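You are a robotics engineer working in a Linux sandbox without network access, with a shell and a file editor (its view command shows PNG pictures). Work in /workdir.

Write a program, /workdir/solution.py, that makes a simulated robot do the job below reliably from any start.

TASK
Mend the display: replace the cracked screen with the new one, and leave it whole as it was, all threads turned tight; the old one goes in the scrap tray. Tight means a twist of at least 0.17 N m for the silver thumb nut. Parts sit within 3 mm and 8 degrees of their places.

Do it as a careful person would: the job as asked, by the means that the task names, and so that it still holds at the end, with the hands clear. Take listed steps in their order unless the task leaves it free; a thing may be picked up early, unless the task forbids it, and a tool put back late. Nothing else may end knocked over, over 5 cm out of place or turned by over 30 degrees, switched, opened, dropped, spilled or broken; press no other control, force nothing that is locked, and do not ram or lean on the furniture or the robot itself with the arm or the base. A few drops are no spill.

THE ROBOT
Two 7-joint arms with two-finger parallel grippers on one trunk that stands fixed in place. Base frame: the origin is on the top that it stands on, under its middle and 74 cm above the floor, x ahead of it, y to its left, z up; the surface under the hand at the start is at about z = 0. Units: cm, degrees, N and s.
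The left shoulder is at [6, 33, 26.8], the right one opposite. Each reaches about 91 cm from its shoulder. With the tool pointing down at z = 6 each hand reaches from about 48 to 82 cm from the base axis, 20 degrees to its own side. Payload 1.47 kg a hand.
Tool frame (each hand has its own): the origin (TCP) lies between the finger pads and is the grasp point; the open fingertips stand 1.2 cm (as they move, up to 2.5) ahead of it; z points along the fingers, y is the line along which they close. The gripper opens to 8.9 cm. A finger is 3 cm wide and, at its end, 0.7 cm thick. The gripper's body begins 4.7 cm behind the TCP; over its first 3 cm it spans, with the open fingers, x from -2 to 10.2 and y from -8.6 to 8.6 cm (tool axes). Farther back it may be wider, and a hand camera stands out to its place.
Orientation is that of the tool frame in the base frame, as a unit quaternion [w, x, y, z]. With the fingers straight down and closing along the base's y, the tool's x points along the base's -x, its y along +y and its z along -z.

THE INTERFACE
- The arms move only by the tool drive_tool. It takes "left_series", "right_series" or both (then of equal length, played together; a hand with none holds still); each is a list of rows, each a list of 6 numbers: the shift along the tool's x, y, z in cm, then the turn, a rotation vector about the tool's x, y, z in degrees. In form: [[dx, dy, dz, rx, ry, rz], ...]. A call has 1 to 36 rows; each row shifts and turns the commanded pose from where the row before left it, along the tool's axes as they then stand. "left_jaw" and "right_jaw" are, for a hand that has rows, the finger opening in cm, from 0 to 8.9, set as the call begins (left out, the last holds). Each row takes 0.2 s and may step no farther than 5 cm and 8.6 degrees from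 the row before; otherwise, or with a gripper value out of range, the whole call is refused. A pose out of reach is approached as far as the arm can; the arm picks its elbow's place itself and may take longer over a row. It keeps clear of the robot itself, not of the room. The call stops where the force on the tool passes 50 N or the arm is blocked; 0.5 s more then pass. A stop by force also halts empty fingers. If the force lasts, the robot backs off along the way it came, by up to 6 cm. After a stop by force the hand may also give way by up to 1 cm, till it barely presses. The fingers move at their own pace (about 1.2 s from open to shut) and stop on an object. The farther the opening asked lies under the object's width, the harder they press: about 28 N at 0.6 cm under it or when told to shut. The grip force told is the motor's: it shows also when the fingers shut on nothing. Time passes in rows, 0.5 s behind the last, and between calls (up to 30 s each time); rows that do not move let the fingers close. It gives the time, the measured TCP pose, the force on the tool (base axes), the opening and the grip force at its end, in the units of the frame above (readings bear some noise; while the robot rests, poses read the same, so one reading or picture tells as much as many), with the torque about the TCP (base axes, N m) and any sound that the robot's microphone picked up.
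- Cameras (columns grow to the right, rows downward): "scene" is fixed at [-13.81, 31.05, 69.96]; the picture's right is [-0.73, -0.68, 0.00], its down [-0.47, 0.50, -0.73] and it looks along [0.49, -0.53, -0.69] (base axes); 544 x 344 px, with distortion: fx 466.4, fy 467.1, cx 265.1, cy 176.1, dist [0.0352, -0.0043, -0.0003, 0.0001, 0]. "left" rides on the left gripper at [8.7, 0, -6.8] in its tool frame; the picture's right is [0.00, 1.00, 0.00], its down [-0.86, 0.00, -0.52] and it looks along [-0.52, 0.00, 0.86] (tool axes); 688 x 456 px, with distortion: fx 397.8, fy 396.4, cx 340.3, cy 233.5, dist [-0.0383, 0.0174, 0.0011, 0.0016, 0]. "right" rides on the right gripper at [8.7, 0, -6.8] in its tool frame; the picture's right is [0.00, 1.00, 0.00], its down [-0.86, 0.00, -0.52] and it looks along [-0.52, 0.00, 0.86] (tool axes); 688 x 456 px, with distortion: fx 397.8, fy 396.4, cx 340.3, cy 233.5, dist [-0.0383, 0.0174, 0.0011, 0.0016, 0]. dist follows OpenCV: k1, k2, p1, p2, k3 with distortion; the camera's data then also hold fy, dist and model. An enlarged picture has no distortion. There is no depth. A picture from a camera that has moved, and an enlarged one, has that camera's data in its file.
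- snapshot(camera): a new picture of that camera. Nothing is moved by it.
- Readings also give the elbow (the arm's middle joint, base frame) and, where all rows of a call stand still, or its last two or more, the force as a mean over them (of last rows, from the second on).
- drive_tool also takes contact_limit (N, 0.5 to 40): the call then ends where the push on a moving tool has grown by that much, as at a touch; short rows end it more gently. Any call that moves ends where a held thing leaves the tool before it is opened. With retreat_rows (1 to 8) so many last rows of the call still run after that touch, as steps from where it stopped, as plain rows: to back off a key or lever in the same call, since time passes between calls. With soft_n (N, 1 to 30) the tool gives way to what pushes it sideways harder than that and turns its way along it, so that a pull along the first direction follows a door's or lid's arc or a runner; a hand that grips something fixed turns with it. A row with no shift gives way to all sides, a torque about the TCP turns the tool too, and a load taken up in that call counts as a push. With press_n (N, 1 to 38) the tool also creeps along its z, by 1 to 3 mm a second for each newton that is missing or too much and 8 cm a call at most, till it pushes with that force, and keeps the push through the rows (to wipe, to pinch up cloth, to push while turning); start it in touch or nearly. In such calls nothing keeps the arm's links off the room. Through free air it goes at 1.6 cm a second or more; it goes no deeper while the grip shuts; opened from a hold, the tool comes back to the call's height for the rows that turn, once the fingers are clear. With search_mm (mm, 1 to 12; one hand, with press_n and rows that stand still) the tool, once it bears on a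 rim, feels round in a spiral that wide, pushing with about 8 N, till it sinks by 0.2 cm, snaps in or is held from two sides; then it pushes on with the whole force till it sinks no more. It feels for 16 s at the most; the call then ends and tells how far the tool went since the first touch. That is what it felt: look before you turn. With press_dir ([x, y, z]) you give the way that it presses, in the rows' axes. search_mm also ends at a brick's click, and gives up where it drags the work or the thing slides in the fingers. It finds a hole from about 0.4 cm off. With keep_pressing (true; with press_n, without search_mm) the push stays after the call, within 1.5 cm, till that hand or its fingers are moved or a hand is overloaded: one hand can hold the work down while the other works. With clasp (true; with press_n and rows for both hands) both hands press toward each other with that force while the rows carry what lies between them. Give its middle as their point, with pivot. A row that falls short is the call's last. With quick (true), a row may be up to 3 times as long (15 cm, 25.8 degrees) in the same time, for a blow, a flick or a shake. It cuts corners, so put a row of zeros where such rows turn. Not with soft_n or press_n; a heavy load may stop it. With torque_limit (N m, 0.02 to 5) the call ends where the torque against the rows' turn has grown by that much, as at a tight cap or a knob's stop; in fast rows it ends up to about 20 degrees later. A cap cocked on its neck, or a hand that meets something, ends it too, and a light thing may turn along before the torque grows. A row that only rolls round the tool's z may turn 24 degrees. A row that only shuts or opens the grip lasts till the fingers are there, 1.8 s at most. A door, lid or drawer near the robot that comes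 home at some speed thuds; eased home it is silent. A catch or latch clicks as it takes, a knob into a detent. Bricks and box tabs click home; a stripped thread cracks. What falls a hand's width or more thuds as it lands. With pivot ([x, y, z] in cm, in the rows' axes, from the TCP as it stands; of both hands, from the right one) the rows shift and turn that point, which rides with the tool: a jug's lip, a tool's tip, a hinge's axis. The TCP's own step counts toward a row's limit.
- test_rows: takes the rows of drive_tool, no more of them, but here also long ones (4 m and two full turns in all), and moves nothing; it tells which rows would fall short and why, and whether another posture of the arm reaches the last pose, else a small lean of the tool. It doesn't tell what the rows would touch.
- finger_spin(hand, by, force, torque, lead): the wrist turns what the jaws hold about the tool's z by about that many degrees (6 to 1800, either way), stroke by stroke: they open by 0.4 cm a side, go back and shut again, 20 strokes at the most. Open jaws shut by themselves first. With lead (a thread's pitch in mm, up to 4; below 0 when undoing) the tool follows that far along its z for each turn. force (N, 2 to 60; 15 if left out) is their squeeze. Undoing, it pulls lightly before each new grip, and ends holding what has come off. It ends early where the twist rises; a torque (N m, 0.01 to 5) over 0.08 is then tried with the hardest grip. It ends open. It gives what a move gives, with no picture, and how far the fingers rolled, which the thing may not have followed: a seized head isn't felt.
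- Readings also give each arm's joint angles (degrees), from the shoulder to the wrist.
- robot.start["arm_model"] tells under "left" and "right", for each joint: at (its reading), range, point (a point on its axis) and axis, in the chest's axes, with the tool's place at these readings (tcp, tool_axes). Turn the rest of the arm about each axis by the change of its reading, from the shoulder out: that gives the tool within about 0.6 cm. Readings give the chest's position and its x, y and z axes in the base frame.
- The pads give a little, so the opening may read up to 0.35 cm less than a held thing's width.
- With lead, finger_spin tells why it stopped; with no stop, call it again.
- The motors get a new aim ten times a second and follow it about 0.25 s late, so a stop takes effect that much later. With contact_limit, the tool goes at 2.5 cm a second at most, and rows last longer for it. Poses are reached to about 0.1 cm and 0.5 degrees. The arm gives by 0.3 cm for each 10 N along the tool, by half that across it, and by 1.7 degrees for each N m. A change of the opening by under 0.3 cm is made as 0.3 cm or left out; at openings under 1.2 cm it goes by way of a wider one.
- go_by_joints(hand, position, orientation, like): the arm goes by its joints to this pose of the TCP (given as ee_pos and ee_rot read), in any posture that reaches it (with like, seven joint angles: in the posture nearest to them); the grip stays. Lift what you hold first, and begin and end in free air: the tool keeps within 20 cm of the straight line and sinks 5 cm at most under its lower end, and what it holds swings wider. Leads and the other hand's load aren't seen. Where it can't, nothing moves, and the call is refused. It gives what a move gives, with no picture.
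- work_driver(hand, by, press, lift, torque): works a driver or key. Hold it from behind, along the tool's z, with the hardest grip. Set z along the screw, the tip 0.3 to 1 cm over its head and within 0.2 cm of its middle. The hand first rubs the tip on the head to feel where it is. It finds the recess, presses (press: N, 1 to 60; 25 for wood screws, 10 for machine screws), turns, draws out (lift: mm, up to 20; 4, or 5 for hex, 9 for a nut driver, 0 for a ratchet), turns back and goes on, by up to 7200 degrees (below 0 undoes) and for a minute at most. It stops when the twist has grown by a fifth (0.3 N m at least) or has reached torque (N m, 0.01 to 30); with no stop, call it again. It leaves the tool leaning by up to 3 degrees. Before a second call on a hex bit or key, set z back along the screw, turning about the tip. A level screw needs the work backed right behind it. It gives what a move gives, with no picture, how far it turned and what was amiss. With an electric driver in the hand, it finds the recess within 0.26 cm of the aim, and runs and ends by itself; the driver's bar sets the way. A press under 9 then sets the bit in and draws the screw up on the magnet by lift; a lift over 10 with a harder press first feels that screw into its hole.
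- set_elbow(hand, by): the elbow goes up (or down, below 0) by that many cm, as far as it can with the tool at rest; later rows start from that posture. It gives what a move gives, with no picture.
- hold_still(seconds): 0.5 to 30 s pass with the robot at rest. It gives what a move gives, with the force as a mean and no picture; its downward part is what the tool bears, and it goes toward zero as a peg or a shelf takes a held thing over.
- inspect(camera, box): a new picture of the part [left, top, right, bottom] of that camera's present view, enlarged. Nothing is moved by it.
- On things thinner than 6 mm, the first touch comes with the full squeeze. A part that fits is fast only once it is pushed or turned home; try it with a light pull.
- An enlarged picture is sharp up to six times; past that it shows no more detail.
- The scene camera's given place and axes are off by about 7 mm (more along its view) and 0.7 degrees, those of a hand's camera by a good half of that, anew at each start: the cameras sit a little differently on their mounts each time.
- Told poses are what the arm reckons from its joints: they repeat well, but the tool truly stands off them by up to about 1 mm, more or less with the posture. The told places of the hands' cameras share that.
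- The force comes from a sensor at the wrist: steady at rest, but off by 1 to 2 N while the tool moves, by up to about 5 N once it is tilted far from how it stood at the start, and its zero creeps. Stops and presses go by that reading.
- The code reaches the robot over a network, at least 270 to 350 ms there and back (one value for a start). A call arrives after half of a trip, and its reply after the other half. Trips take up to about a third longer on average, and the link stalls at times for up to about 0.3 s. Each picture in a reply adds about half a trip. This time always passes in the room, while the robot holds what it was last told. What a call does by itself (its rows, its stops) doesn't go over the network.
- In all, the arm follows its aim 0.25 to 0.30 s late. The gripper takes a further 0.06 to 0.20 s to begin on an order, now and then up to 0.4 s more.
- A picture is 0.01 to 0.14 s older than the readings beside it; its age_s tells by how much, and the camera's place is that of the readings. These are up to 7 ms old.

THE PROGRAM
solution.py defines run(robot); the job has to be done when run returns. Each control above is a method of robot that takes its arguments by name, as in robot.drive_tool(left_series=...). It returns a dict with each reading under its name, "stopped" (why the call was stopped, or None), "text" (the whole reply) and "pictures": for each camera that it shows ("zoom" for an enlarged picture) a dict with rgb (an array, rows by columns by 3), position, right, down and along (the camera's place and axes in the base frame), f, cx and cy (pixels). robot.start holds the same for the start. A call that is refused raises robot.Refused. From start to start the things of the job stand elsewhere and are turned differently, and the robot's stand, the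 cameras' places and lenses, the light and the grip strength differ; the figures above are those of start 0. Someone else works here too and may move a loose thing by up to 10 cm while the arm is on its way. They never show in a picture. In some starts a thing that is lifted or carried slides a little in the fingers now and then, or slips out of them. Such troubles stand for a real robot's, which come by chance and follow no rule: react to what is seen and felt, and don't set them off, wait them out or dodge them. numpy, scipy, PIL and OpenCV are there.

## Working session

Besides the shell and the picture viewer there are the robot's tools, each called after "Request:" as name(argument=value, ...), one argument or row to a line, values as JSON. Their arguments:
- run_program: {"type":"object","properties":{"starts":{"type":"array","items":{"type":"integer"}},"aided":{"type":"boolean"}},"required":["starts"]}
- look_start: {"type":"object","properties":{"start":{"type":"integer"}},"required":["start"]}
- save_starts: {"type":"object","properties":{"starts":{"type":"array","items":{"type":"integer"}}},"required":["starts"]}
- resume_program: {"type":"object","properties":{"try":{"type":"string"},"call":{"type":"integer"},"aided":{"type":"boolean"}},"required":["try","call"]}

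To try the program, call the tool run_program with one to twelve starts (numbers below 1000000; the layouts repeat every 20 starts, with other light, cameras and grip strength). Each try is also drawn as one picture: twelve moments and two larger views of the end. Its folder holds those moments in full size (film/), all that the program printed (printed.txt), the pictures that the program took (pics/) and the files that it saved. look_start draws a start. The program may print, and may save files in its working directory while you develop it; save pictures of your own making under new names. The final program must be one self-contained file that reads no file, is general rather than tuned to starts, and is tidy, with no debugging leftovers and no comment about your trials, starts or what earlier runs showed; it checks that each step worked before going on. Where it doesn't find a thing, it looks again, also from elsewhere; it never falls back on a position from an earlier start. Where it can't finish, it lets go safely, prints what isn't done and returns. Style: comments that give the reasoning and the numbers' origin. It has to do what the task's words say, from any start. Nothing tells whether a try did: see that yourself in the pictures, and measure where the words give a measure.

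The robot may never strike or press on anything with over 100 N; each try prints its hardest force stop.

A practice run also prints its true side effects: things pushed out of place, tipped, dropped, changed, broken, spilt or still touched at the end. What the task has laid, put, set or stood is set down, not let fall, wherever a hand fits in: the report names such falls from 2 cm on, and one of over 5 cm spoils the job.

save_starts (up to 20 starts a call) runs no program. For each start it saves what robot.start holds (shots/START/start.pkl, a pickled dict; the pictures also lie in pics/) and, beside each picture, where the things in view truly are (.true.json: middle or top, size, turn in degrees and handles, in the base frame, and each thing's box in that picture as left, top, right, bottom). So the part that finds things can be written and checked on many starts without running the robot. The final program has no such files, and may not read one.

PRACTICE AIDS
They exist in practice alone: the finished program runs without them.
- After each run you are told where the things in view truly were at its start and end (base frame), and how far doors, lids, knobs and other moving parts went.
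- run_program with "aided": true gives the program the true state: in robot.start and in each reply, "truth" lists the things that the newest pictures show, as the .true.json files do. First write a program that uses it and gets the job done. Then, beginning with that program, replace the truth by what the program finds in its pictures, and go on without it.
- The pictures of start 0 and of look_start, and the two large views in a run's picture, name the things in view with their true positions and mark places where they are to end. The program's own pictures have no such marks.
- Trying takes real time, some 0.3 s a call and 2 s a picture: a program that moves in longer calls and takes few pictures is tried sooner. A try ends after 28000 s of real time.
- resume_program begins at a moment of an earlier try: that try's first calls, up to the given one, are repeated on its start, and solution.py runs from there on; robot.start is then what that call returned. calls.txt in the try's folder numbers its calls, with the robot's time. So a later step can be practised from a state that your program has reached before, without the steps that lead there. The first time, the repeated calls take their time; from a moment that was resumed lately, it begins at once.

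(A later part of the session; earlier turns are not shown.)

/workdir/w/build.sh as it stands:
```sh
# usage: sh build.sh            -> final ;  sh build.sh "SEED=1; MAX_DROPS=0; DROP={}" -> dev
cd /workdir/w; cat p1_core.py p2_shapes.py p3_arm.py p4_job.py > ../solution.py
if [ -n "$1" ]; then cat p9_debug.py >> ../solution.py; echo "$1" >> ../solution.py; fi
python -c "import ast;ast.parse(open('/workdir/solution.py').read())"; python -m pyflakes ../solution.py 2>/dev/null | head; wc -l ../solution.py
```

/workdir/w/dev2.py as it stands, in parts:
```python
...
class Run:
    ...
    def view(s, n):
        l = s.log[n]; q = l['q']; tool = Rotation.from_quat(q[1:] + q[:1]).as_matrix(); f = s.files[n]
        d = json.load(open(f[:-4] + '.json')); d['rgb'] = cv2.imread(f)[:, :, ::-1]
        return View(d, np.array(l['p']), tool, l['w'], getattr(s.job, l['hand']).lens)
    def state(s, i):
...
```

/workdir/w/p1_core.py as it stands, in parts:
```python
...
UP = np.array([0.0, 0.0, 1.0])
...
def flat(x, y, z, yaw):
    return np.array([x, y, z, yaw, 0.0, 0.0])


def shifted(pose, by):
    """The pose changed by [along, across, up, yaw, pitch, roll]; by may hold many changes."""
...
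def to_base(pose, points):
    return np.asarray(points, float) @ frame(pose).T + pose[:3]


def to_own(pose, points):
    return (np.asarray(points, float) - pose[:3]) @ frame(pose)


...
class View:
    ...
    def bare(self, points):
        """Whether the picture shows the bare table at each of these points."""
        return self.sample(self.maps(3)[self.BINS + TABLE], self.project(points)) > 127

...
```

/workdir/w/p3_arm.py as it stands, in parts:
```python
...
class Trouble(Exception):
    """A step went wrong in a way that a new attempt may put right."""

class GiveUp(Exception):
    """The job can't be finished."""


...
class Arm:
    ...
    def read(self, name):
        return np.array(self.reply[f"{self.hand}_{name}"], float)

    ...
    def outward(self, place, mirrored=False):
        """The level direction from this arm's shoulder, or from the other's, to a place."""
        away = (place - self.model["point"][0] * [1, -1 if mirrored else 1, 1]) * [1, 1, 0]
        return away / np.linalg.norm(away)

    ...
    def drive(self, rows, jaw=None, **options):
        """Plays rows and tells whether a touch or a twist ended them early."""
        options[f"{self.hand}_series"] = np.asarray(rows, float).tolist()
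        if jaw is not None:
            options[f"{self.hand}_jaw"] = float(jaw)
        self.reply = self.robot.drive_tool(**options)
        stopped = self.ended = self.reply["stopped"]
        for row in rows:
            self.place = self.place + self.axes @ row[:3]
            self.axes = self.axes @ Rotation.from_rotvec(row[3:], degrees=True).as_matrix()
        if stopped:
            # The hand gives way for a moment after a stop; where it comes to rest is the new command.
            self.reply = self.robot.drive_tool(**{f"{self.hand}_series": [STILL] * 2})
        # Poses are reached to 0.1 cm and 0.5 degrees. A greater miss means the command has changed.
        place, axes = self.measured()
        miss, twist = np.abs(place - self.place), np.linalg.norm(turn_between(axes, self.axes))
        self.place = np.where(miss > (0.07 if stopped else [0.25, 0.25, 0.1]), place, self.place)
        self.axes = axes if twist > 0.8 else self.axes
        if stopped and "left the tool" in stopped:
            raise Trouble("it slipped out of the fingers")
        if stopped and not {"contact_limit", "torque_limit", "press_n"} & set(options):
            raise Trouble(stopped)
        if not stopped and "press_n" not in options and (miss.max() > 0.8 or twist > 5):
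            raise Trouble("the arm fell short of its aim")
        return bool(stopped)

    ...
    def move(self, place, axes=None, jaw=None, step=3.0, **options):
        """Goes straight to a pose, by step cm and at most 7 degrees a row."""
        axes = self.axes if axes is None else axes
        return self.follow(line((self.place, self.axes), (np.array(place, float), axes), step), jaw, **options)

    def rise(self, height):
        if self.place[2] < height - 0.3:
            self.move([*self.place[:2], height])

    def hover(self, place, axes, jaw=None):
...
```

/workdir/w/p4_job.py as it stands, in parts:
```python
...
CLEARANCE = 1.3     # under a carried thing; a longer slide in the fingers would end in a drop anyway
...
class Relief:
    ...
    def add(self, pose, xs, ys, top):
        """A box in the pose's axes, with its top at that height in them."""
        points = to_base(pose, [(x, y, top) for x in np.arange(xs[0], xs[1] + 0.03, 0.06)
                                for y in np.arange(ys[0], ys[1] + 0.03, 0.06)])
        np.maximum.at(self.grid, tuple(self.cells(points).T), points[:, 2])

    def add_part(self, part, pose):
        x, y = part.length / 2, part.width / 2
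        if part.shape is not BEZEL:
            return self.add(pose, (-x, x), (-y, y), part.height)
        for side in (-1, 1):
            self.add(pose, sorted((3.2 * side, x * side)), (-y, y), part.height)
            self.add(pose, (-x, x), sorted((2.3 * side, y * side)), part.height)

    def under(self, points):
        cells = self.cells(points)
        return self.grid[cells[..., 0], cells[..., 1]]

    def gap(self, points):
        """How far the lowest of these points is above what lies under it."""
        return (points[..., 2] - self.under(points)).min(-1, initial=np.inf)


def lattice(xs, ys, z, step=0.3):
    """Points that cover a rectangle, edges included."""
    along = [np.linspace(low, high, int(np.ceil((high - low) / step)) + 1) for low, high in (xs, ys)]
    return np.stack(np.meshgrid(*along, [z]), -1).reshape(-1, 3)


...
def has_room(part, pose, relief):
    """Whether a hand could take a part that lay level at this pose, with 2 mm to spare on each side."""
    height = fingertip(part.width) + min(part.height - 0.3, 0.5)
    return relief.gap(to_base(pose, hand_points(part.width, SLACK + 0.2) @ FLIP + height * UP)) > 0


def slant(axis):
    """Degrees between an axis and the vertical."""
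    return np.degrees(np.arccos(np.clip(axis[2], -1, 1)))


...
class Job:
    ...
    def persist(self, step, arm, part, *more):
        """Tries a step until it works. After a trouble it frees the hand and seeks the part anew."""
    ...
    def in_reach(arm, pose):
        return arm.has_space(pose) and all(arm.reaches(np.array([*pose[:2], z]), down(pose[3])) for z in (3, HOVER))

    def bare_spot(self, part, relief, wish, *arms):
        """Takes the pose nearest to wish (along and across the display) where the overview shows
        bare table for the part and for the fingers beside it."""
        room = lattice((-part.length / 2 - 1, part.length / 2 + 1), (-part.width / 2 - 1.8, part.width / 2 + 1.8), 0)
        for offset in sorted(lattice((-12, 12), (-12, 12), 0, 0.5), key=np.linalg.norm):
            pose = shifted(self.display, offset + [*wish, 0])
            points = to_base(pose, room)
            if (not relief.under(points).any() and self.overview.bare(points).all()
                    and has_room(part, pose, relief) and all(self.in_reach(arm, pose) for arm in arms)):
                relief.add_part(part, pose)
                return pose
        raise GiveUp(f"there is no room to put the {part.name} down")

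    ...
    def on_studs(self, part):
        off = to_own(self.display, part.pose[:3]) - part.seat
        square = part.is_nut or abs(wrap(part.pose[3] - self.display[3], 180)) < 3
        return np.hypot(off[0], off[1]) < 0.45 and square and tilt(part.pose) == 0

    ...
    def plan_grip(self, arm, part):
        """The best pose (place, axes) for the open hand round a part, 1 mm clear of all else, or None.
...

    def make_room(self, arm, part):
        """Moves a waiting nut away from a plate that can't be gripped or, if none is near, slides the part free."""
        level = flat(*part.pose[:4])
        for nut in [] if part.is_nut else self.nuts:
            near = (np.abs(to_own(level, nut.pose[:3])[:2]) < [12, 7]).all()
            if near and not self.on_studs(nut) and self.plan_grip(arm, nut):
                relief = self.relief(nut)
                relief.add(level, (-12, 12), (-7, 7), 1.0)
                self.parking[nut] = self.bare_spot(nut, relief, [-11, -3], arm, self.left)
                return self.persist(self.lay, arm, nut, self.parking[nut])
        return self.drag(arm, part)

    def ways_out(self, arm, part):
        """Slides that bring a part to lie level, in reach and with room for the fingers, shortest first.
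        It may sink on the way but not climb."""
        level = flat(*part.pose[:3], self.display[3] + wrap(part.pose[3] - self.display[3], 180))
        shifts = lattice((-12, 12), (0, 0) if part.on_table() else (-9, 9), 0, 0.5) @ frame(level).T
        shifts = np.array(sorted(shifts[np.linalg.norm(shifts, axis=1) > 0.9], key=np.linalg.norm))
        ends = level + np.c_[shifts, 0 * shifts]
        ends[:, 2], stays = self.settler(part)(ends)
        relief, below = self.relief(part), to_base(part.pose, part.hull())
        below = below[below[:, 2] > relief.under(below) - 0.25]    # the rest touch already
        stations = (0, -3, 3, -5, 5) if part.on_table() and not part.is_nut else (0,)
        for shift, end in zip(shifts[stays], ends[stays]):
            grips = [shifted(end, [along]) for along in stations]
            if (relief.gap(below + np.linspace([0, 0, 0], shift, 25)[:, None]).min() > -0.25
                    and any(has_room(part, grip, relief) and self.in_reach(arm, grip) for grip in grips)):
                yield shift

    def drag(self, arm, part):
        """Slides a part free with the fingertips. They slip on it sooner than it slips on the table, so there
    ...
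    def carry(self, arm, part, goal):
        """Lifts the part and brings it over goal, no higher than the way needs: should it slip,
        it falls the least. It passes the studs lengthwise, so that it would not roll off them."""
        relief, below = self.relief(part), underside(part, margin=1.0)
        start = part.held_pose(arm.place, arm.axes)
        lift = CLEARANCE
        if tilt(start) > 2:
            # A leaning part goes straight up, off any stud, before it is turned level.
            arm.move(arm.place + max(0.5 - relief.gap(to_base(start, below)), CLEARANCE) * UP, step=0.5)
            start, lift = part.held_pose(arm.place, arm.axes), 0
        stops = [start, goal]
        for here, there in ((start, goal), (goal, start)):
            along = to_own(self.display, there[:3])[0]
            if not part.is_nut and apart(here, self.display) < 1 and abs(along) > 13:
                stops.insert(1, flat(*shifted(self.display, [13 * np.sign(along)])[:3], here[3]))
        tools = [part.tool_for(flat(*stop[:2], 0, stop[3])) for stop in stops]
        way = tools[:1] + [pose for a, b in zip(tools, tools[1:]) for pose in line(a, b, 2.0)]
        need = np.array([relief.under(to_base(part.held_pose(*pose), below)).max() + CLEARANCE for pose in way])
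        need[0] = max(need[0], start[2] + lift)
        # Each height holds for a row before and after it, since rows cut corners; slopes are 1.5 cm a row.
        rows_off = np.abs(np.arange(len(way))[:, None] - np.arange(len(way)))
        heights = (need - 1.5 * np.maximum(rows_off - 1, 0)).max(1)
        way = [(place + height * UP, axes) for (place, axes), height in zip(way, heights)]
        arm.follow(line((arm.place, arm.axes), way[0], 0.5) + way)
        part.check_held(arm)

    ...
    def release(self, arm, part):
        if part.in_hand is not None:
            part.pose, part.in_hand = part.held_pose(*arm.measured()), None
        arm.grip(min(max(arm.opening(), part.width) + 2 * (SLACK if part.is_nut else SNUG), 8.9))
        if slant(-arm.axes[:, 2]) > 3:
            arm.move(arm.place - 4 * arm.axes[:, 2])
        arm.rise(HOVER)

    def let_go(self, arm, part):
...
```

```bash
cd /workdir/w; cat dev2.py; echo ------; cat st.py; echo ------; cat resume2.py; echo -----; cat rec.txt; echo -----; cat p9_debug.py; echo ----; cat ev.sh; ls ../runs | tail -30
```

```text
import sys, time, json, glob, pickle, os
for f in ('p1_core', 'p2_shapes', 'p3_arm', 'p4_job'): exec(open(f'/workdir/w/{f}.py').read())
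np.set_printoptions(precision=2, suppress=True, linewidth=200)
_d = open('/workdir/w/dev.py').read(); exec(_d[_d.index('def draw('):_d.index('import pickle')])
class Run:
    def __init__(s, name):
        s.dir = '/workdir/runs/' + name; j = json.load(open(s.dir + '/log2.json')); s.log, s.states = j['log'], j.get('states', [])
        n = int(name.split('start')[1]) % 20
        class R: start = pickle.load(open(f'/workdir/shots/{n}/start.pkl', 'rb'))
        s.job = Job(R)
        for a in (s.job.left, s.job.right):
            e, t, l = j['lens'][a.hand]; a.lens.error = np.array(e); a.lens.table_tone = np.array(t) if t else None; a.lens.table_level = l
        s.files = sorted((f for f in glob.glob(s.dir + '/pics/*.png') if not os.path.basename(f).startswith('000')), key=lambda f: int(os.path.basename(f).split('_')[0]))
        assert len(s.files) == len(s.log), (len(s.files), len(s.log))
    def view(s, n):
        l = s.log[n]; q = l['q']; tool = Rotation.from_quat(q[1:] + q[:1]).as_matrix(); f = s.files[n]
        d = json.load(open(f[:-4] + '.json')); d['rgb'] = cv2.imread(f)[:, :, ::-1]
        return View(d, np.array(l['p']), tool, l['w'], getattr(s.job, l['hand']).lens)
    def state(s, i):
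        st, j = s.states[i], s.job
        for k in ('display', 'jig', 'rack', 'tray'): setattr(j, k, np.array(st[k]))
        mk = lambda name, shape, seat, stud=0.0: Part(name, shape, np.array(st['poses'][name]), seat, stud)
        j.nuts = [mk("first nut", NUT, 4.2, -STUD_X), mk("second nut", NUT, 4.2, STUD_X)]
        j.bezel, j.window, j.old, j.new = mk("bezel", BEZEL, 3.4), mk("window", WINDOW, 3.0), mk("cracked screen", SCREEN, 2.2), mk("new screen", SCREEN, 2.2)
        j.leaflet = np.array(st.get('leaflet', [j.display[0] + 17.5] * 2000)); j.leaflet = j.leaflet[250:1750] if len(j.leaflet) == 2000 else j.leaflet
        j.parts = [*j.nuts, j.bezel, j.window, j.old, j.new]
        return j, next(p for p in j.parts if p.name == st['part']), st['view']
------
import json,sys
for r in sys.argv[1:]:
    print(r,[(i,s['call'],s['part']) for i,s in enumerate(json.load(open(f'/workdir/runs/{r}/log2.json'))['states'])])
------
# usage: python resume2.py "code" RUN:idx ...  -> writes solution.py for all these states, prints the calls to resume from
import sys, json, pickle, subprocess, numpy as np
code = sys.argv[1]; cases = []
def plain(x): return {k: plain(v) for k, v in x.items()} if isinstance(x, dict) else np.asarray(x).tolist()
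for a in sys.argv[2:]:
    name, i = a.split(':'); j = json.load(open(f'/workdir/runs/{name}/log2.json')); st = j['states'][int(i)]
    start = pickle.load(open(f'/workdir/shots/{int(name.split("start")[1]) % 20}/start.pkl', 'rb'))
    t = [float(l.split()[1]) for l in open(f'/workdir/runs/{name}/calls.txt') if l.split()[0] == str(st['call'])][0]
    cases.append((t, st, j['lens'], {k: plain(start[k]) for k in ('arm_model', 'chest axes', 'chest position')}))
    print('resume', name, st['call'], st['part'], t)
subprocess.run(['sh', '/workdir/w/build.sh', 'SEED=1; MAX_DROPS=0; DROP={}'])
src = open('/workdir/w/resume.py').read()
body = src[src.index('def run(robot):'):src.index("''')")].replace('{{', '{').replace('}}', '}')
body = body.replace('def run(robot):\n', "def run(robot):\n    _, ST, LENS, KEEP = min(CASES, key=lambda c: abs(c[0] - robot.start['t']))\n")
open('/workdir/solution.py', 'a').write(f'\nCASES, CODE = {cases!r}, {code!r}\n' + body)
-----
arm.rise(HOVER); arm.hover([28, -8, 14], down(90)); arm.rise(33); arm.hover([38, -14, 33], down(180))
job.overview = arm.look(); job.leaflet = job.find_leaflet(); arm.hover([28, -8, 33], down(90))
goal = job.parking[part]
def step(arm, part):
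    if not job.attempt: raise Trouble('resumed')
    job.take(arm, part); job.set_down(arm, part, goal); job.confirm(arm, part, goal); print('RECOVERED')
job.persist(step, arm, part)
-----


# ======== development hook
import json, time, pickle, sys, traceback
np.set_printoptions(precision=2, suppress=True, linewidth=200)
LOG = []; CALLS = [0]; NOW = [0.0]; TRUTH = [None]; JOB = [None]
_look, _locate, _run = Arm.look, locate, run
NAMES = {id(v): k for k, v in globals().items() if isinstance(v, Shape)}
def look(self):
    v = _look(self); p, a = self.measured(); v.number = len(LOG)
    LOG.append(dict(tag=sys._getframe(1).f_code.co_name + '<' + sys._getframe(2).f_code.co_name, hand=self.hand, t=NOW[0], p=p.tolist(), q=self.read('ee_rot').tolist(), w=self.opening(), truth=TRUTH[0], found=[], error=self.lens.error.tolist(), call=CALLS[0]))
    return v
Arm.look = look
def locate(views, shape, guess, spread, *a, **k):
    t = time.time(); pose, q = _locate(views, shape, guess, spread, *a, **k); t = time.time() - t
    n = getattr(views[-1], 'number', -1); name = NAMES.get(id(shape), '?')
    print('    #%d %s %s %s q%.2f%s%s' % (n, sys._getframe(1).f_code.co_name, name, pose, q, ' LOW' * int(q < shape.sure), ' %.0fs' % t if t > 2 else ''))
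    if n >= 0: LOG[n]['found'].append((name, pose.tolist(), float(q)))
    return pose, q
def _trace(cls, name, show=lambda self, r: ''):
    f = getattr(cls, name)
    def g(self, *a, **k):
        r = f(self, *a, **k); print('  t%.0f c%d %s %s %s' % (NOW[0], CALLS[0], name, ' '.join(x.name for x in a if isinstance(x, Part)), show(self, r))); return r
    setattr(cls, name, g)
for _n in ('lay', 'fit', 'screw_on', 'unscrew', 'survey', 'stand_up', 'drag'): _trace(Job, _n)
_trace(Job, 'find_leaflet', lambda s, r: r[np.int32(750 + 10 * (s.display[1] + np.array([-13, -6, 0, 6, 13, 19.5, 22])))] - s.display[0])
_trace(Job, 'tighten', lambda s, r: ' '.join('%.0f' % (100 * x) for x in TQ[-16:]))
_trace(Job, 'lower', lambda s, r: '%.2f' % r); _trace(Job, 'calibrate', lambda s, r: '%s %s %s' % (r, s.left.lens.error, s.right.lens.error))
_trace(Job, 'plan_places', lambda s, r: '%s %s %s' % (s.scrap_arm.hand, s.scrap_spot[:4], [to_own(s.display, p[:3]) for p in s.parking.values()]))
_ng = Part.note_grip
def ng(s, arm, pose):
    _ng(s, arm, pose); print('  t%.0f c%d grip %s %s ov%.2f h%.0f l%.0f F%s w%.2f' % (NOW[0], CALLS[0], s.name, s.in_hand[0], fingertip(s.width) + s.height - s.in_hand[0][2], heading(arm.axes), np.degrees(np.arcsin(arm.axes[2, 0])), arm.read('wrist_force'), arm.opening()))
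Part.note_grip = ng
def true_of(part):
    key = {'first nut': 'nut', 'second nut': 'nut', 'new screen': 'new', 'cracked screen': 'cracked'}.get(part.name, part.name)
    c = [t for t in TRUTH[0] or [] if key in t['name'] and 'centre' in t and 'punch' not in t['name']]
    mid = to_base(part.pose, [0, 0, part.height / 2])
    c.sort(key=lambda t: apart(t['centre'], mid))
    return 'EST %s yaw %.0f tilt %.0f' % (mid, part.pose[3], tilt(part.pose)) + (' TRUE %s yaw %s tilt %s' % (c[0]['centre'], c[0]['yaw'], c[0].get('tilt')) if c else '')
_seek = Job.seek
def seek(s, arm, part):
    import copy
    STATES.append(dict(view=len(LOG), call=CALLS[0], part=part.name, hand=arm.hand, poses={p.name: p.pose.tolist() for p in s.parts}, parking={p.name: v.tolist() for p, v in getattr(s, 'parking', {}).items()}, leaflet=np.round(s.leaflet, 1).tolist(), slot_turned=bool(getattr(s, 'slot_turned', False)), **{k: getattr(s, k).tolist() for k in ('display', 'jig', 'rack', 'tray')}))
    try: _seek(s, arm, part)
    finally: print('  t%.0f c%d SOUGHT %s %s' % (NOW[0], CALLS[0], part.name, true_of(part)))
Job.seek = seek
STATES = []
RNG = [None]; DROPS = [0]
_carry, _follow = Job.carry, Arm.follow
def carry(s, arm, part, goal):
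    rng = RNG[0]
    if DROPS[0] < MAX_DROPS and rng.random() < DROP.get(part.name.split()[-1], 0):
        n = [0]; in_lift = rng.random() < 0.15
        def follow(self, poses, jaw=None, **o):
            mine = sys._getframe(1).f_code.co_name == 'carry'
            if mine or in_lift:
                k = rng.uniform(0.15, len(poses)); i = int(k); poses = [(self.place, self.axes)] + list(poses)
                end = poses[i][0] + (k - i) * (poses[i + 1][0] - poses[i][0]), poses[i][1]
                _follow(self, poses[1:i + 1] + [end]); DROPS[0] += 1
                ahead = poses[i + 1][0] - poses[i][0]
                try: _follow(self, [(end[0] + 0.7 * j * ahead * [1, 1, 0], end[1]) for j in (1, 2)], part.width + 1.2)
                except Trouble: pass
                print('  DROPPED', part.name, 'at', part.held_pose(*end)); arm.grip(part.width - SQUEEZE)
                raise Trouble('dropped on purpose')
            return _follow(self, poses, jaw, **o)
        Arm.follow = follow
    try: _carry(s, arm, part, goal)
    finally: Arm.follow = _follow
Job.carry = carry
_weight = Arm.weight
def weight(s):
    w = _weight(s); print('      weight %.2f z%.2f F%s' % (w, s.place[2], s.read('mean force'))); return w
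Arm.weight = weight
_release = Job.release
def release(s, arm, part):
    if part.in_hand is not None and (slant(-arm.axes[:, 2]) > 3 or sys._getframe(1).f_code.co_name == 'stand_up'):
        print('      release at', arm.place, 'h%.0f l%.0f' % (heading(arm.axes), np.degrees(np.arcsin(arm.axes[2, 0]))), arm.ended, arm.read('wrist_force'))
    _release(s, arm, part)
Job.release = release
TQ = []
class Spy:
    def __init__(s, r): s._r = r; s.start = r.start; s.Refused = r.Refused
    def __getattr__(s, n):
        def f(**k):
            CALLS[0] += 1
            try: r = getattr(s._r, n)(**k)
            except s.Refused as e: print('    REFUSED', n, e); raise
            NOW[0] = r.get('t', NOW[0])
            if n == 'snapshot': TRUTH[0] = r.get('truth')
            if n == 'drive_tool':
                if k.get('left_series', [[0] * 6])[0][5] == 3: TQ.append(r['left_wrist_torque'][2])
                ex = [l for l in r['text'].split('\n') if not l.startswith(('left_', 'right_', 'chest', 't:', 'right joints allow', 'left joints allow')) and 'changed by as much' not in l]
                if ex: print('    !! t%.0f c%d' % (NOW[0], CALLS[0]), ' '.join(ex)[:230])
            return r
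        return f
_init = Job.__init__
def init(self, robot): _init(self, robot); JOB[0] = self
Job.__init__ = init
def run(robot):
    t = time.time()
    RNG[0] = np.random.default_rng([SEED, int(np.asarray(robot.start['pictures']['scene']['rgb']).sum())])
    try: _run(Spy(robot))
    except Exception: traceback.print_exc(file=sys.stdout)
    j = JOB[0]
    json.dump(dict(log=LOG, states=STATES, lens={a.hand: [a.lens.error.tolist(), None if a.lens.table_tone is None else a.lens.table_tone.tolist(), float(a.lens.table_level or 0)] for a in (j.left, j.right)}), open('log2.json', 'w'))
    print('real %.0f robot %.0f' % (time.time() - t, NOW[0])); print(' ' * 3100 + '.')
_ways = Job.ways_out
def ways(s, arm, part):
    for k, w in enumerate(_ways(s, arm, part)):
        if k < 3 or k % 50 == 0: print('    way_out', k, w)
        yield w
Job.ways_out = ways
_scrap = Job.scrap
def scrap(s):
    _scrap(s)
    if globals().get('STOP'): raise GiveUp('SCRAPPED, stop on purpose')
Job.scrap = scrap
----
for d in "$@"; do echo "== $d"; grep -E "DROPPED|trying again|SOUGHT|Stopped|mended|does not look|Trace|Error|REFUSED|real |stand_up|drag|way_out|RECOVERED|out of reach|GiveUp" /workdir/runs/$d/printed.txt | sed -e 's/  */ /g' -e 's/; trying again//' | cut -c1-150; done
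057_start2
057_start3
057_start5
057_start6
057_start8
058_start100
058_start101
058_start102
058_start103
058_start104
058_start105
058_start106
058_start107
058_start108
058_start109
058_start110
058_start111
059_start108
060_start0
060_start10
060_start101
060_start102
060_start105
060_start106
060_start108
060_start111
060_start12
060_start17
060_start4
060_start9
```

```bash
cd /workdir/runs; sh ../w/ev.sh 060_start105 060_start108; sh ../w/ev.sh 060_start111 | head -20; grep plan_places 060*/printed.txt 058*/printed.txt | cut -c1-300; cd ../w; python st.py 060_start105 060_start108 060_start111
```

```text
== 060_start105
 DROPPED cracked screen at [ 28.22 -24.27 6.4 90.13 0. 0. ]
cracked screen: dropped on purpose
 t409 c186 SOUGHT cracked screen EST [ 32.56 -23.85 1.72] yaw 90 tilt 31
Stopped: there is no room to put the first nut down. Not done: put the cracked screen in the scrap tray; fit the new screen, the window and the bezel;
real 455 robot 424
== 060_start108
 DROPPED cracked screen at [ 27.44 -26.68 6.4 89.77 0. 0. ]
cracked screen: dropped on purpose
 t391 c185 SOUGHT cracked screen EST [ 28.45 -27.4 1.61] yaw 86 tilt 27
Stopped: there is no room to put the first nut down. Not done: put the cracked screen in the scrap tray; fit the new screen, the window and the bezel;
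real 434 robot 407
== 060_start111
 DROPPED cracked screen at [ 28.85 -28.71 3.5 118.21 0. 0. ]
cracked screen: dropped on purpose
 t418 c190 SOUGHT cracked screen EST [ 27.44 -31.23 2.02] yaw 91 tilt 11
 DROPPED cracked screen at [ 29.09 -32.38 3.5 132.26 0. 0. ]
cracked screen: dropped on purpose
 t522 c246 SOUGHT cracked screen EST [ 29.07 -32.35 1.85] yaw 142 tilt 10
 DROPPED cracked screen at [ 29.05 -32.19 3.51 142.01 -6.59 -7.94]
cracked screen: dropped on purpose
 !! t558 c262 left hand out of reach, approached as far as the arm can: row 1 (row 1: the arm is stretched; short by 2.0 cm and 0.0 degrees)
cracked screen: the arm fell short of its aim
 !! t561 c264 left hand out of reach, approached as far as the arm can: row 1 (row 1: the arm is stretched; short by 1.5 cm and 0.0 degrees)
cracked screen: the arm fell short of its aim
 !! t564 c266 left hand out of reach, approached as far as the arm can: row 1 (row 1: the arm is stretched; short by 1.6 cm and 0.0 degrees)
cracked screen: the arm fell short of its aim
 !! t567 c268 left hand out of reach, approached as far as the arm can: row 1 (row 1: the arm is stretched; short by 1.6 cm and 0.0 degrees)
cracked screen: the arm fell short of its aim
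 !! t570 c270 left hand out of reach, approached as far as the arm can: row 1 (row 1: the arm is stretched; short by 1.6 cm and 0.0 degrees)
cracked screen: the arm fell short of its aim
 !! t573 c272 left hand out of reach, approached as far as the arm can: row 1 (row 1: the arm is stretched; short by 1.7 cm and 0.0 degrees)
060_start0/printed.txt:  t51 c30 plan_places  left [ 29.95 -33.06   0.4  180.4 ] [array([19.39,  2.47,  1.2 ]), array([19.43, -4.68,  1.2 ]), array([ 19.47, -12.23,   1.2 ]), array([-5.6, -8. ,  0. ]), array([ 5.6, -8. ,  0. ])]
060_start10/printed.txt:  t50 c28 plan_places  right [ 26.52 -39.03   0.4  179.56] [array([19.6 ,  2.67,  1.2 ]), array([19.6 , -4.48,  1.2 ]), array([ 19.6 , -12.03,   1.2 ]), array([-6. , -9.5,  0. ]), array([-11.1,  -3.5,   0. ]), array([ 5.6, -8. ,  0. ])]
060_start101/printed.txt:  t56 c30 plan_places  left [ 26.71 -34.01   0.4  180.42] [array([19.37,  2.37,  1.2 ]), array([19.36, -4.78,  1.2 ]), array([ 19.36, -12.33,   1.2 ]), array([-5.6, -8. ,  0. ]), array([ 5.6, -8. ,  0. ])]
060_start102/printed.txt:  t52 c29 plan_places  right [ 31.57 -38.81   0.4  180.18] [array([19.54,  2.47,  1.2 ]), array([19.52, -4.68,  1.2 ]), array([ 19.51, -12.23,   1.2 ]), array([-6. , -9.5,  0. ]), array([-11.1,  -3.5,   0. ]), array([ 5.6, -8. ,  0. ])]
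060_start105/printed.txt:  t55 c29 plan_places  right [ 31.71 -43.89   0.4  180.02] [array([19.55,  2.44,  1.2 ]), array([19.56, -4.71,  1.2 ]), array([ 19.56, -12.26,   1.2 ]), array([-6. , -9.5,  0. ]), array([ 2.9, -8. ,  0. ]), array([ 6.6, -8. ,  0. ])]
060_start106/printed.txt:  t55 c30 plan_places  left [ 26.41 -34.01   0.4  179.52] [array([19.61,  2.65,  1.2 ]), array([19.62, -4.5 ,  1.2 ]), array([ 19.64, -12.05,   1.2 ]), array([-5.6, -8. ,  0. ]), array([ 5.6, -8. ,  0. ])]
060_start108/printed.txt:  t52 c29 plan_places  right [ 26.51 -43.89   0.4  180.01] [array([19.59,  2.61,  1.2 ]), array([19.58, -4.54,  1.2 ]), array([ 19.58, -12.09,   1.2 ]), array([-6. , -9.5,  0. ]), array([-11.1,  -2. ,   0. ]), array([ 5.6, -8. ,  0. ])]
060_start111/printed.txt:  t54 c30 plan_places  left [ 30.27 -33.04   0.4  180.71] [array([19.31,  2.29,  1.2 ]), array([19.32, -4.86,  1.2 ]), array([ 19.33, -12.41,   1.2 ]), array([-5.6, -8. ,  0. ]), array([ 5.6, -8. ,  0. ])]
060_start12/printed.txt:  t48 c27 plan_places  left [ 26.67 -34.09   0.4  179.9 ] [array([19.45,  2.6 ,  1.2 ]), array([19.46, -4.55,  1.2 ]), array([ 19.48, -12.1 ,   1.2 ]), array([-5.6, -8. ,  0. ]), array([ 5.6, -8. ,  0. ])]
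060_start17/printed.txt:  t55 c30 plan_places  left [ 26.34 -34.02   0.4  179.63] [array([19.59,  2.67,  1.2 ]), array([19.58, -4.48,  1.2 ]), array([ 19.58, -12.03,   1.2 ]), array([-5.6, -8. ,  0. ]), array([ 5.6, -8. ,  0. ])]
060_start4/printed.txt:  t56 c29 plan_places  left [ 26.4  -33.86   0.4  179.82] [array([19.57,  2.64,  1.2 ]), array([19.56, -4.51,  1.2 ]), array([ 19.55, -12.06,   1.2 ]), array([-5.6, -8. ,  0. ]), array([ 5.6, -8. ,  0. ])]
060_start9/printed.txt:  t56 c30 plan_places  left [ 26.47 -33.87   0.4  179.76] [array([19.58,  2.6 ,  1.2 ]), array([19.57, -4.55,  1.2 ]), array([ 19.57, -12.1 ,   1.2 ]), array([-5.6, -8. ,  0. ]), array([ 5.6, -8. ,  0. ])]
060_start105 [(0, 146, 'cracked screen')]
060_start108 [(0, 151, 'cracked screen')]
060_start111 [(0, 150, 'cracked screen'), (1, 206, 'cracked screen')]
```

```bash
cd /workdir/runs; grep plan_places 05[4-7]*/printed.txt | grep right | sed -e 's/array//g' -e 's/  */ /g' | cut -c1-40,100-300 | head -30; tail -22 060_start105/printed.txt | cut -c1-200 | head -20
```

```text
054_start50/printed.txt: t55 c29 plan_pl, ([19.66, -4.66, 1.2 ]), ([ 19.64, -12.26, 1.2 ]), ([-6. , -9.5, 0. ]), ([-10.6, -3.5, 0. ]), ([ 5.6, -8. , 0. ])]
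054_start55/printed.txt: t52 c29 plan_pl), ([19.49, -4.46, 1.2 ]), ([ 19.5 , -12.06, 1.2 ]), ([-6.5, -9.5, 0. ]), ([-11.1, -3.5, 0. ]), ([ 5.6, -8. , 0. ])]
054_start65/printed.txt: t55 c29 plan_pl), ([19.36, -4.8 , 1.2 ]), ([ 19.38, -12.4 , 1.2 ]), ([-6.5, -9.5, 0. ]), ([ 2.4, -8. , 0. ]), ([ 6.1, -8. , 0. ])]
054_start68/printed.txt: t51 c29 plan_pl), ([19.53, -4.55, 1.2 ]), ([ 19.56, -12.15, 1.2 ]), ([-6.5, -9.5, 0. ]), ([ 2.4, -8. , 0. ]), ([ 6.1, -8. , 0. ])]
056_start55/printed.txt: t54 c29 plan_pl), ([19.55, -4.49, 1.2 ]), ([ 19.54, -12.04, 1.2 ]), ([-6.5, -9.5, 0. ]), ([-11.1, -3.5, 0. ]), ([ 5.6, -8. , 0. ])]
056_start62/printed.txt: t53 c28 plan_pl), ([19.36, -4.86, 1.2 ]), ([ 19.38, -12.41, 1.2 ]), ([-6.5, -9.5, 0. ]), ([-11.1, -3.5, 0. ]), ([ 5.6, -8. , 0. ])]
056_start75/printed.txt: t54 c29 plan_pl), ([19.6 , -4.53, 1.2 ]), ([ 19.6 , -12.08, 1.2 ]), ([-6. , -9.5, 0. ]), ([-10.6, -3.5, 0. ]), ([ 5.6, -8. , 0. ])]
056_start88/printed.txt: t56 c29 plan_pl), ([19.53, -4.54, 1.2 ]), ([ 19.53, -12.09, 1.2 ]), ([-6.5, -9.5, 0. ]), ([ 2.4, -8. , 0. ]), ([ 6.1, -8. , 0. ])]
057_start10/printed.txt: t53 c28 plan_pl), ([19.66, -4.49, 1.2 ]), ([ 19.65, -12.04, 1.2 ]), ([-6. , -9.5, 0. ]), ([-11.1, -3.5, 0. ]), ([ 5.6, -8. , 0. ])]
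057_start15/printed.txt: t55 c29 plan_pl, ([19.49, -4.64, 1.2 ]), ([ 19.48, -12.19, 1.2 ]), ([-6. , -9.5, 0. ]), ([-11.1, -3.5, 0. ]), ([ 5.6, -8. , 0. ])]
057_start2/printed.txt: t55 c29 plan_pla, ([19.5 , -4.66, 1.2 ]), ([ 19.46, -12.21, 1.2 ]), ([-6.5, -9.5, 0. ]), ([-11.1, -3.5, 0. ]), ([ 5.6, -8. , 0. ])]
057_start5/printed.txt: t56 c29 plan_pla, ([19.46, -4.65, 1.2 ]), ([ 19.47, -12.2 , 1.2 ]), ([-6. , -9.5, 0. ]), ([ 2.9, -8. , 0. ]), ([ 6.6, -8. , 0. ])]
057_start8/printed.txt: t54 c29 plan_pla, ([19.49, -4.66, 1.2 ]), ([ 19.48, -12.21, 1.2 ]), ([-6.5, -9.5, 0. ]), ([-11.1, -2.5, 0. ]), ([ 5.6, -8. , 0. ])]
  t282 c116 lay bezel 
    #13 find_studs STUDS [ 28.03 -24.16   0.    90.18   0.     0.  ] q0.98
  t293 c123 grip window [-0.01  0.    1.56] ov1.08 h90 l0 F[-0.2  0.2  1. ] w5.60
  t305 c126 lower window 0.01
    #14 recognise WINDOW [32.69 -4.52  1.2  90.12  0.    0.  ] q0.96
  t308 c129 lay window 
    #15 scrap SCREEN [ 28.08 -24.12   2.2   90.22   0.     0.  ] q0.97
    #15 scrap SCREEN [ 28.08 -24.13   2.2  270.2    0.     0.  ] q0.73 LOW
    #16 find_studs STUDS [ 28.02 -24.13   0.    90.13   0.     0.  ] q0.96
  t324 c141 grip cracked screen [0.03 0.   2.27] ov0.84 h90 l0 F[-0.2  0.6  2.3] w5.20
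  DROPPED cracked screen at [ 28.22 -24.27   6.4   90.13   0.     0.  ]
cracked screen: dropped on purpose; trying again
    #20 seek SCREEN [ 27.76 -24.48   2.2  -89.91   0.     0.  ] q0.43 LOW 23s
    #20 seek SCREEN [ 29.6  -23.91   2.12  91.28  -0.53   5.63] q0.48 LOW 10s
    #20 seek SCREEN [ 32.34 -23.84   1.38  90.33  -0.18  31.7 ] q0.96 56s
    #24 seek SCREEN [ 32.36 -23.85   1.37  90.24  -0.06  30.68] q0.96 15s
  t409 c186 SOUGHT cracked screen EST [ 32.56 -23.85   1.72] yaw 90 tilt 31
    #25 recognise NUT [ 36.12 -21.25   0.    90.     0.     0.  ] q1.00
    #26 recognise NUT [ 36.2  -17.57   0.    90.     0.     0.  ] q1.00
Stopped: there is no room to put the first nut down. Not done: put the cracked screen in the scrap tray; fit the new screen, the window and the bezel; put on the nuts and tighten them.
```

```bash
cd /workdir/runs; ls 060_start105 060_start105/film | head -30; sed -n '/SOUGHT cracked screen EST \[ 29.07/,/t561/p' 060_start111/printed.txt | cut -c1-220
```

```text
060_start105:
calls.txt
film
film.png
log2.json
pics
printed.txt
solution.py

060_start105/film:
00_0s.png
01_18s.png
02_52s.png
03_74s.png
04_98s.png
05_131s.png
06_156s.png
07_198s.png
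08_233s.png
09_273s.png
10_342s.png
11_425s.png
  t522 c246 SOUGHT cracked screen EST [ 29.07 -32.35   1.85] yaw 142 tilt 10
  t548 c256 grip cracked screen [-2.98 -0.    2.31] ov0.80 h-39 l7 F[0.8 0.4 2.4] w5.20
  DROPPED cracked screen at [ 29.05 -32.19   3.51 142.01  -6.59  -7.94]
cracked screen: dropped on purpose; trying again
      release at [ 26.72 -30.78   6.13] h-39 l7 None [0.4 0.3 0. ]
    !! t558 c262 left hand out of reach, approached as far as the arm can: row 1 (row 1: the arm is stretched; short by 2.0 cm and 0.0 degrees)
cracked screen: the arm fell short of its aim; trying again
    !! t561 c264 left hand out of reach, approached as far as the arm can: row 1 (row 1: the arm is stretched; short by 1.5 cm and 0.0 degrees)
```

```bash
cd /workdir/w; cp p3_arm.py p3_v7.py; cp p4_job.py p4_v7.py; python - <<'E'
import re
s=open('p3_arm.py').read()
s=s.replace('''class GiveUp(Exception):''','''class OutOfReach(Trouble):
    """The arm fell short of its aim."""


class GiveUp(Exception):''')
s=s.replace('''raise Trouble("the arm fell short of its aim")''','''raise OutOfReach("the arm fell short of its aim")''')
s=s.replace('''    def rise(self, height):
        if self.place[2] < height - 0.3:
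            self.move([*self.place[:2], height])
''','''    def rise(self, height, step=3.0):
        """Lifts the hand. A stretched arm gets no higher unless it also comes in toward its shoulder."""
        if self.place[2] > height - 0.3:
            return None
        for inward in (0, 1.5, 4):
            with contextlib.suppress(OutOfReach):
                return self.move([*self.place[:2], height] - inward * self.outward(self.place), step=step)
        raise Trouble("the hand gets no higher")
''')
open('p3_arm.py','w').write(s)
s=open('p4_job.py').read()
s=s.replace('''            arm.move(arm.place + max(0.5 - relief.gap(to_base(start, below)), CLEARANCE) * UP, step=0.5)
''','''            arm.rise(arm.place[2] + max(0.5 - relief.gap(to_base(start, below)), CLEARANCE), step=0.5)
''')
s=s.replace('''        if slant(-arm.axes[:, 2]) > 3:
            arm.move(arm.place - 4 * arm.axes[:, 2])
''','''        if slant(-arm.axes[:, 2]) > 3:
            with contextlib.suppress(OutOfReach):
                arm.move(arm.place - 4 * arm.axes[:, 2])
''')
s=s.replace('''lattice((-12, 12), (-12, 12), 0, 0.5), key''','''lattice((-24, 24), (-18, 18), 0, 0.5), key''')
s=s.replace('''                relief = self.relief(nut)
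                relief.add(level, (-12, 12), (-7, 7), 1.0)
                self.parking[nut] = self.bare_spot(nut, relief, [-11, -3], arm, self.left)
                return self.persist(self.lay, arm, nut, self.parking[nut])
''','''                relief = self.relief(nut)
                relief.add(level, (-12, 12), (-7, 7), 1.0)
                for other, spot in self.parking.items():
                    relief.add_part(other, spot)
                try:
                    self.parking[nut] = self.bare_spot(nut, relief, [-11, -3], arm, self.left)
                except GiveUp:
                    break
                return self.persist(self.lay, arm, nut, self.parking[nut])
''')
open('p4_job.py','w').write(s)
E
cat > t27.py <<'E'
exec(open('dev2.py').read())
import time
for name, pose in (('060_start105',[32.36,-23.85,1.37,90.24,-0.06,30.68]),('060_start108',None)):
    r = Run(name); j, part, v = r.state(0)
    j.parking = {p: np.array(r.states[0]['parking'][p.name]) for p in j.parts if p.name in r.states[0]['parking']}
    j.overview = r.view(0)
    f=[f for l in r.log for f in l['found'] if f[0]=='SCREEN'][-1]; part.pose=np.array(f[1]); print(part.pose)
    level = flat(*part.pose[:4])
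    for nut in j.nuts:
        print(nut.name, to_own(level, nut.pose[:3]))
        relief = j.relief(nut); relief.add(level, (-12, 12), (-7, 7), 1.0)
        for other, spot in j.parking.items(): relief.add_part(other, spot)
        t=time.time()
        try: s=j.bare_spot(nut, relief, [-11,-3], j.left, j.left); print(s, to_own(j.display, s[:3]), time.time()-t); nut.pose=s; j.parking[nut]=s
        except GiveUp as e: print(e, time.time()-t)
E
python t27.py
```

```text
[ 32.36 -23.85   1.37  90.24  -0.06  30.68]
first nut [ 2.6  -3.7  -1.37]
[ 19.52 -20.64   0.    90.13   0.     0.  ] [3.5 8.5 0. ] 0.7862813472747803
second nut [ 6.25 -3.69 -1.37]
[ 42.51 -19.59   0.    90.13   0.     0.  ] [  4.5 -14.5   0. ] 0.48984503746032715
[ 28.26 -27.38   1.25  85.75   0.12  27.06]
first nut [-7.95  2.44 -1.25]
[ 13.78 -16.49   0.    89.76   0.     0.  ] [7.5 9.5 0. ] 0.6487500667572021
second nut [ 9.02 -2.42 -1.25]
[ 14.79 -12.99   0.    89.76   0.     0.  ] [11.   8.5  0. ] 1.5590131282806396
```

```bash
cd /workdir/w; python - <<'E'
s=open('p4_job.py').read()
s=s.replace('''                relief.add(level, (-12, 12), (-7, 7), 1.0)
''','''                relief.add(level, (-10, 10), (-4.2, 4.2), 1.0)    # bare_spot's own margins make up the rest
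''')
s=s.replace('''self.bare_spot(nut, relief, [-11, -3], arm, self.left)''','''self.bare_spot(nut, relief, to_own(self.display, nut.pose[:3])[:2],
                                                       arm, self.left)''')
open('p4_job.py','w').write(s)
s=open('t27.py').read()
s=s.replace("(-12, 12), (-7, 7)","(-10, 10), (-4.2, 4.2)").replace("[-11,-3]","to_own(j.display, nut.pose[:3])[:2]")
open('t27.py','w').write(s)
E
python t27.py
```

```text
[ 32.36 -23.85   1.37  90.24  -0.06  30.68]
first nut [ 2.6  -3.7  -1.37]
[ 40.55 -21.23   0.    90.13   0.     0.  ] [  2.87 -12.53   0.  ] 0.1689286231994629
second nut [ 6.25 -3.69 -1.37]
[ 40.52 -17.57   0.    90.13   0.     0.  ] [  6.53 -12.51   0.  ] 0.07257604598999023
[ 28.26 -27.38   1.25  85.75   0.12  27.06]
first nut [-7.95  2.44 -1.25]
[ 30.83 -14.66   0.    89.76   0.     0.  ] [ 9.41 -7.54  0.  ] 0.5974836349487305
second nut [ 9.02 -2.42 -1.25]
[ 15.37 -13.5    0.    89.76   0.     0.  ] [10.5   7.92  0.  ] 0.21750903129577637
```

```bash
cd /workdir/w; cat >> t27.py <<'E'
nut=j.nuts[1]
room = lattice((-nut.length / 2 - 1, nut.length / 2 + 1), (-nut.width / 2 - 1.8, nut.width / 2 + 1.8), 0)
relief = j.relief(nut); relief.add(level, (-10, 10), (-4.2, 4.2), 1.0)
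for o in ([9.6,-12],[9.6,-13],[10,-14],[6,-13.5],[3,-13.5]):
    pose=shifted(j.display,[*o,0]); pts=to_base(pose,room)
    print(o, not relief.under(pts).any(), j.overview.bare(pts).all(), has_room(nut,pose,relief), j.in_reach(j.left,pose))
print(j.leaflet[np.int32(750+10*np.arange(-36,0,2))])
print(r.files[0])
E
python t27.py | tail -7
```

```text
[9.6, -12] False True False True
[9.6, -13] False False False True
[10, -14] False False False True
[6, -13.5] False False False True
[3, -13.5] False False False True
[38.9 37.6 37.3 37.3 37.3 37.3 37.5 37.6 37.7 37.8 38.  38.1 38.2 38.3 38.4 38.6 38.7 38.8]
/workdir/runs/060_start108/pics/009_left.png
```

```bash
cd /workdir/w; tail -1 ../runs/060_start105/solution.py; python - <<'E'
s=open('p4_job.py').read()
old=s[s.index("    def make_room(self"):s.index("    def ways_out(")]
new='''    def make_room(self, arm, part):
        """Moves a waiting nut away from a plate that can't be gripped or, failing that, slides the part free."""
        level = flat(*part.pose[:4])
        for nut in [] if part.is_nut else self.nuts:
            near = (np.abs(to_own(level, nut.pose[:3])[:2]) < [12, 7]).all()
            if near and not self.on_studs(nut) and self.plan_grip(arm, nut):
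                relief, here = self.relief(nut), to_own(self.display, nut.pose[:3])[:2]
                relief.add(level, (-10, 10), (-4.2, 4.2), 1.0)    # what is near, less the nut's own room
                for other, spot in self.parking.items():
                    if other is not nut:
                        relief.add_part(other, spot)
                try:
                    self.parking[nut] = self.bare_spot(nut, relief, here, arm, self.left)
                except GiveUp:
                    break
                return self.persist(self.lay, arm, nut, self.parking[nut])
        return self.drag(arm, part)

'''
s=s.replace(old,new)
open('p4_job.py','w').write(s)
E
sh build.sh "$(tail -1 ../runs/060_start105/solution.py)"
```

```text
SEED=11; MAX_DROPS=3; DROP={'screen':0.8}; STOP=1
1720 ../solution.py
```

Request:
run_program(
  starts=[105,108,111,65,68,88,62,75,3,7,14,19],
)

```text
start 105: the program ran to its end; ended at 1441 s after 699 calls; force stops 0; side effects: none; picture: runs/061_start105/film.png
truly, at the start (base frame, cm): new screen middle [25.5, -4.5, 1.6], turned -87.0 degrees; clear cover window middle [28.0, -24.0, 3.2], turned -90.0 degrees; black front bezel middle [28.0, -24.0, 3.8], turned -90.0 degrees; silver thumb nut middle [28.0, -18.4, 4.9], turned -90.0 degrees; silver thumb nut middle [28.0, -29.6, 4.9], turned -90.0 degrees; cracked screen middle [28.0, -24.0, 2.6], turned -90.0 degrees; scrap tray top [31.5, -44.0, 0.4], turned -90.0 degrees; display leaflet middle [58.6, -11.9, 13.3], turned -81.0 degrees; scrap tray middle [31.5, -44.0, 1.1], turned -90.0 degrees; pilot punch middle [28.9, 10.6, 1.8], turned -90.0 degrees; yellow die spring middle [35.5, 12.5, 1.9], turned -90.0 degrees; black stop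 cap middle [41.5, 12.5, 0.9], turned -90.0 degrees; panel back case middle [28.0, -24.0, 2.9], turned -90.0 degrees; square punch middle [28.9, 14.6, 1.8], turned -90.0 degrees; steel dowel middle [23.9, 12.6, 2.0], turned -90.0 degrees; yellow die spring middle [35.5, 19.0, 1.9], turned -90.0 degrees
truly, at the end (base frame, cm): new screen middle [25.5, -4.5, 1.6], turned -87.0 degrees; clear cover window middle [32.7, -4.6, 1.4], turned -90.0 degrees; black front bezel middle [40.2, -4.6, 1.6], turned -90.0 degrees; silver thumb nut middle [35.7, -14.1, 0.8], turned 54.0 degrees; silver thumb nut middle [40.1, -13.9, 0.8], turned -67.0 degrees; cracked screen middle [35.0, -26.6, 0.4], turned -90.0 degrees; scrap tray top [31.5, -44.0, 0.4], turned -90.0 degrees; panel back case middle [28.0, -24.0, 2.9], turned -90.0 degrees; scrap tray middle [31.5, -44.0, 1.1], turned -90.0 degrees; display leaflet middle [58.6, -11.9, 13.3], turned -81.0 degrees; pilot punch middle [28.9, 10.6, 1.8], turned -90.0 degrees; yellow die spring middle [35.5, 12.5, 1.9], turned -90.0 degrees
                                                                                                                                                                                                                                                                                                                                                                                                                                                                                                                                                                                                                                                                                                                                                                                                                                                                                                                                                                                                                                                                                                                                                                                                                                                                                                                                                    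                                                                                                                                                                                                                                                                                                                                                                                                                                                                                                                                                                                                                                                                                                                                                                                                                                                                                                                                                                                                                                                                                                                                                                                                                                              .

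start 108: the program ran to its end; ended at 1120 s after 655 calls; force stops 0; side effects: none; picture: runs/061_start108/film.png
truly, at the start (base frame, cm): new screen middle [20.5, -4.5, 1.6], turned -87.0 degrees; clear cover window middle [23.0, -24.0, 3.2], turned -90.0 degrees; black front bezel middle [23.0, -24.0, 3.8], turned -90.0 degrees; silver thumb nut middle [23.0, -18.4, 4.9], turned -90.0 degrees; silver thumb nut middle [23.0, -29.6, 4.9], turned -90.0 degrees; cracked screen middle [23.0, -24.0, 2.6], turned -90.0 degrees; scrap tray top [26.5, -44.0, 0.4], turned -90.0 degrees; display leaflet middle [48.5, -12.4, 13.3], turned -93.0 degrees; black stop cap middle [36.5, 12.5, 0.9], turned -90.0 degrees; yellow die spring middle [30.5, 12.5, 1.9], turned -90.0 degrees; black stop cap middle [36.5, 19.0, 0.9], turned -90.0 degrees; pilot punch middle [23.9, 10.6, 1.8], turned -90.0 degrees; square punch middle [23.9, 14.6, 1.8], turned -90.0 degrees; scrap tray middle [26.5, -44.0, 1.1], turned -90.0 degrees; panel back case middle [23.0, -24.0, 2.9], turned -90.0 degrees; punching die leaflet middle [53.9, 35.5, 13.3], turned -90.0 degrees
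truly, at the end (base frame, cm): new screen middle [20.5, -4.5, 1.6], turned -87.0 degrees; clear cover window middle [27.8, -4.4, 1.4], turned -90.0 degrees; black front bezel middle [35.4, -4.5, 1.6], turned -90.0 degrees; silver thumb nut middle [31.1, -18.0, 0.8], turned 22.0 degrees; silver thumb nut middle [31.1, -21.7, 0.8], turned -110.0 degrees; cracked screen middle [26.6, -44.0, 0.8], turned 0.0 degrees; scrap tray top [26.5, -44.0, 0.4], turned -90.0 degrees; yellow die spring middle [30.5, 12.5, 1.9], turned -90.0 degrees; square punch middle [23.9, 14.6, 1.8], turned -90.0 degrees; pilot punch middle [23.9, 10.6, 1.8], turned -90.0 degrees; black stop cap middle [36.5, 12.5, 0.9], turned -90.0 degrees; black stop cap middle [36.5, 19.0, 0.9], turned -90.0 degrees; punching die leaflet middle [53.9, 35.5, 13.3], turned -90.0 degrees; display leaflet middle [48.5, -12.4, 13.3], turned -93.0 degrees
                                                                                                                                                                                                                                                                                                                                                                                                                                                                                                                                                                                                                                                                                                                                                                                                                                                                                                                                                                                                                                                                                                                                                                                                                                                                                                                                                                                                                                                                                                                                 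                                                                                                                                                                                                                                                                                                                                                                                                                                                                                                                                                                                                                                                                                                                                                                                                                                                                                                                                                                                                                                                                 .

start 111: the program ran to its end; ended at 669 s after 319 calls; force stops 0; side effects: none; picture: runs/061_start111/film.png
truly, at the start (base frame, cm): new screen middle [25.5, 5.5, 1.6], turned -87.0 degrees; clear cover window middle [28.0, -14.0, 3.2], turned -90.0 degrees; black front bezel middle [28.0, -14.0, 3.8], turned -90.0 degrees; silver thumb nut middle [28.0, -8.4, 4.9], turned -90.0 degrees; silver thumb nut middle [28.0, -19.6, 4.9], turned -90.0 degrees; cracked screen middle [28.0, -14.0, 2.6], turned -90.0 degrees; scrap tray top [31.5, -34.0, 0.4], turned -90.0 degrees; display leaflet middle [57.4, -6.3, 13.3], turned -96.0 degrees; scrap tray middle [31.5, -34.0, 1.1], turned -90.0 degrees; panel back case middle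 [28.0, -14.0, 2.9], turned -90.0 degrees; black stop cap middle [41.5, 22.5, 0.9], turned -90.0 degrees; yellow die spring middle [35.5, 22.5, 1.9], turned -90.0 degrees; pilot punch middle [28.9, 20.6, 1.8], turned -90.0 degrees; square punch middle [28.9, 24.6, 1.8], turned -90.0 degrees; black stop cap middle [41.5, 29.0, 0.9], turned -90.0 degrees; yellow die spring middle [35.5, 29.0, 1.9], turned -90.0 degrees
truly, at the end (base frame, cm): new screen middle [25.5, 5.5, 1.6], turned -87.0 degrees; clear cover window middle [32.7, 5.5, 1.4], turned -89.0 degrees; black front bezel middle [40.3, 5.6, 1.6], turned -89.0 degrees; silver thumb nut middle [36.0, -8.1, 0.8], turned 23.0 degrees; silver thumb nut middle [36.1, -19.3, 0.8], turned 23.0 degrees; cracked screen middle [30.2, -33.1, 0.8], turned 0.0 degrees; scrap tray top [31.5, -33.9, 0.4], turned -90.0 degrees; scrap tray middle [31.5, -33.9, 1.1], turned -90.0 degrees; panel back case middle [28.1, -13.9, 2.9], turned -90.0 degrees; display leaflet middle [57.4, -6.3, 13.3], turned -96.0 degrees
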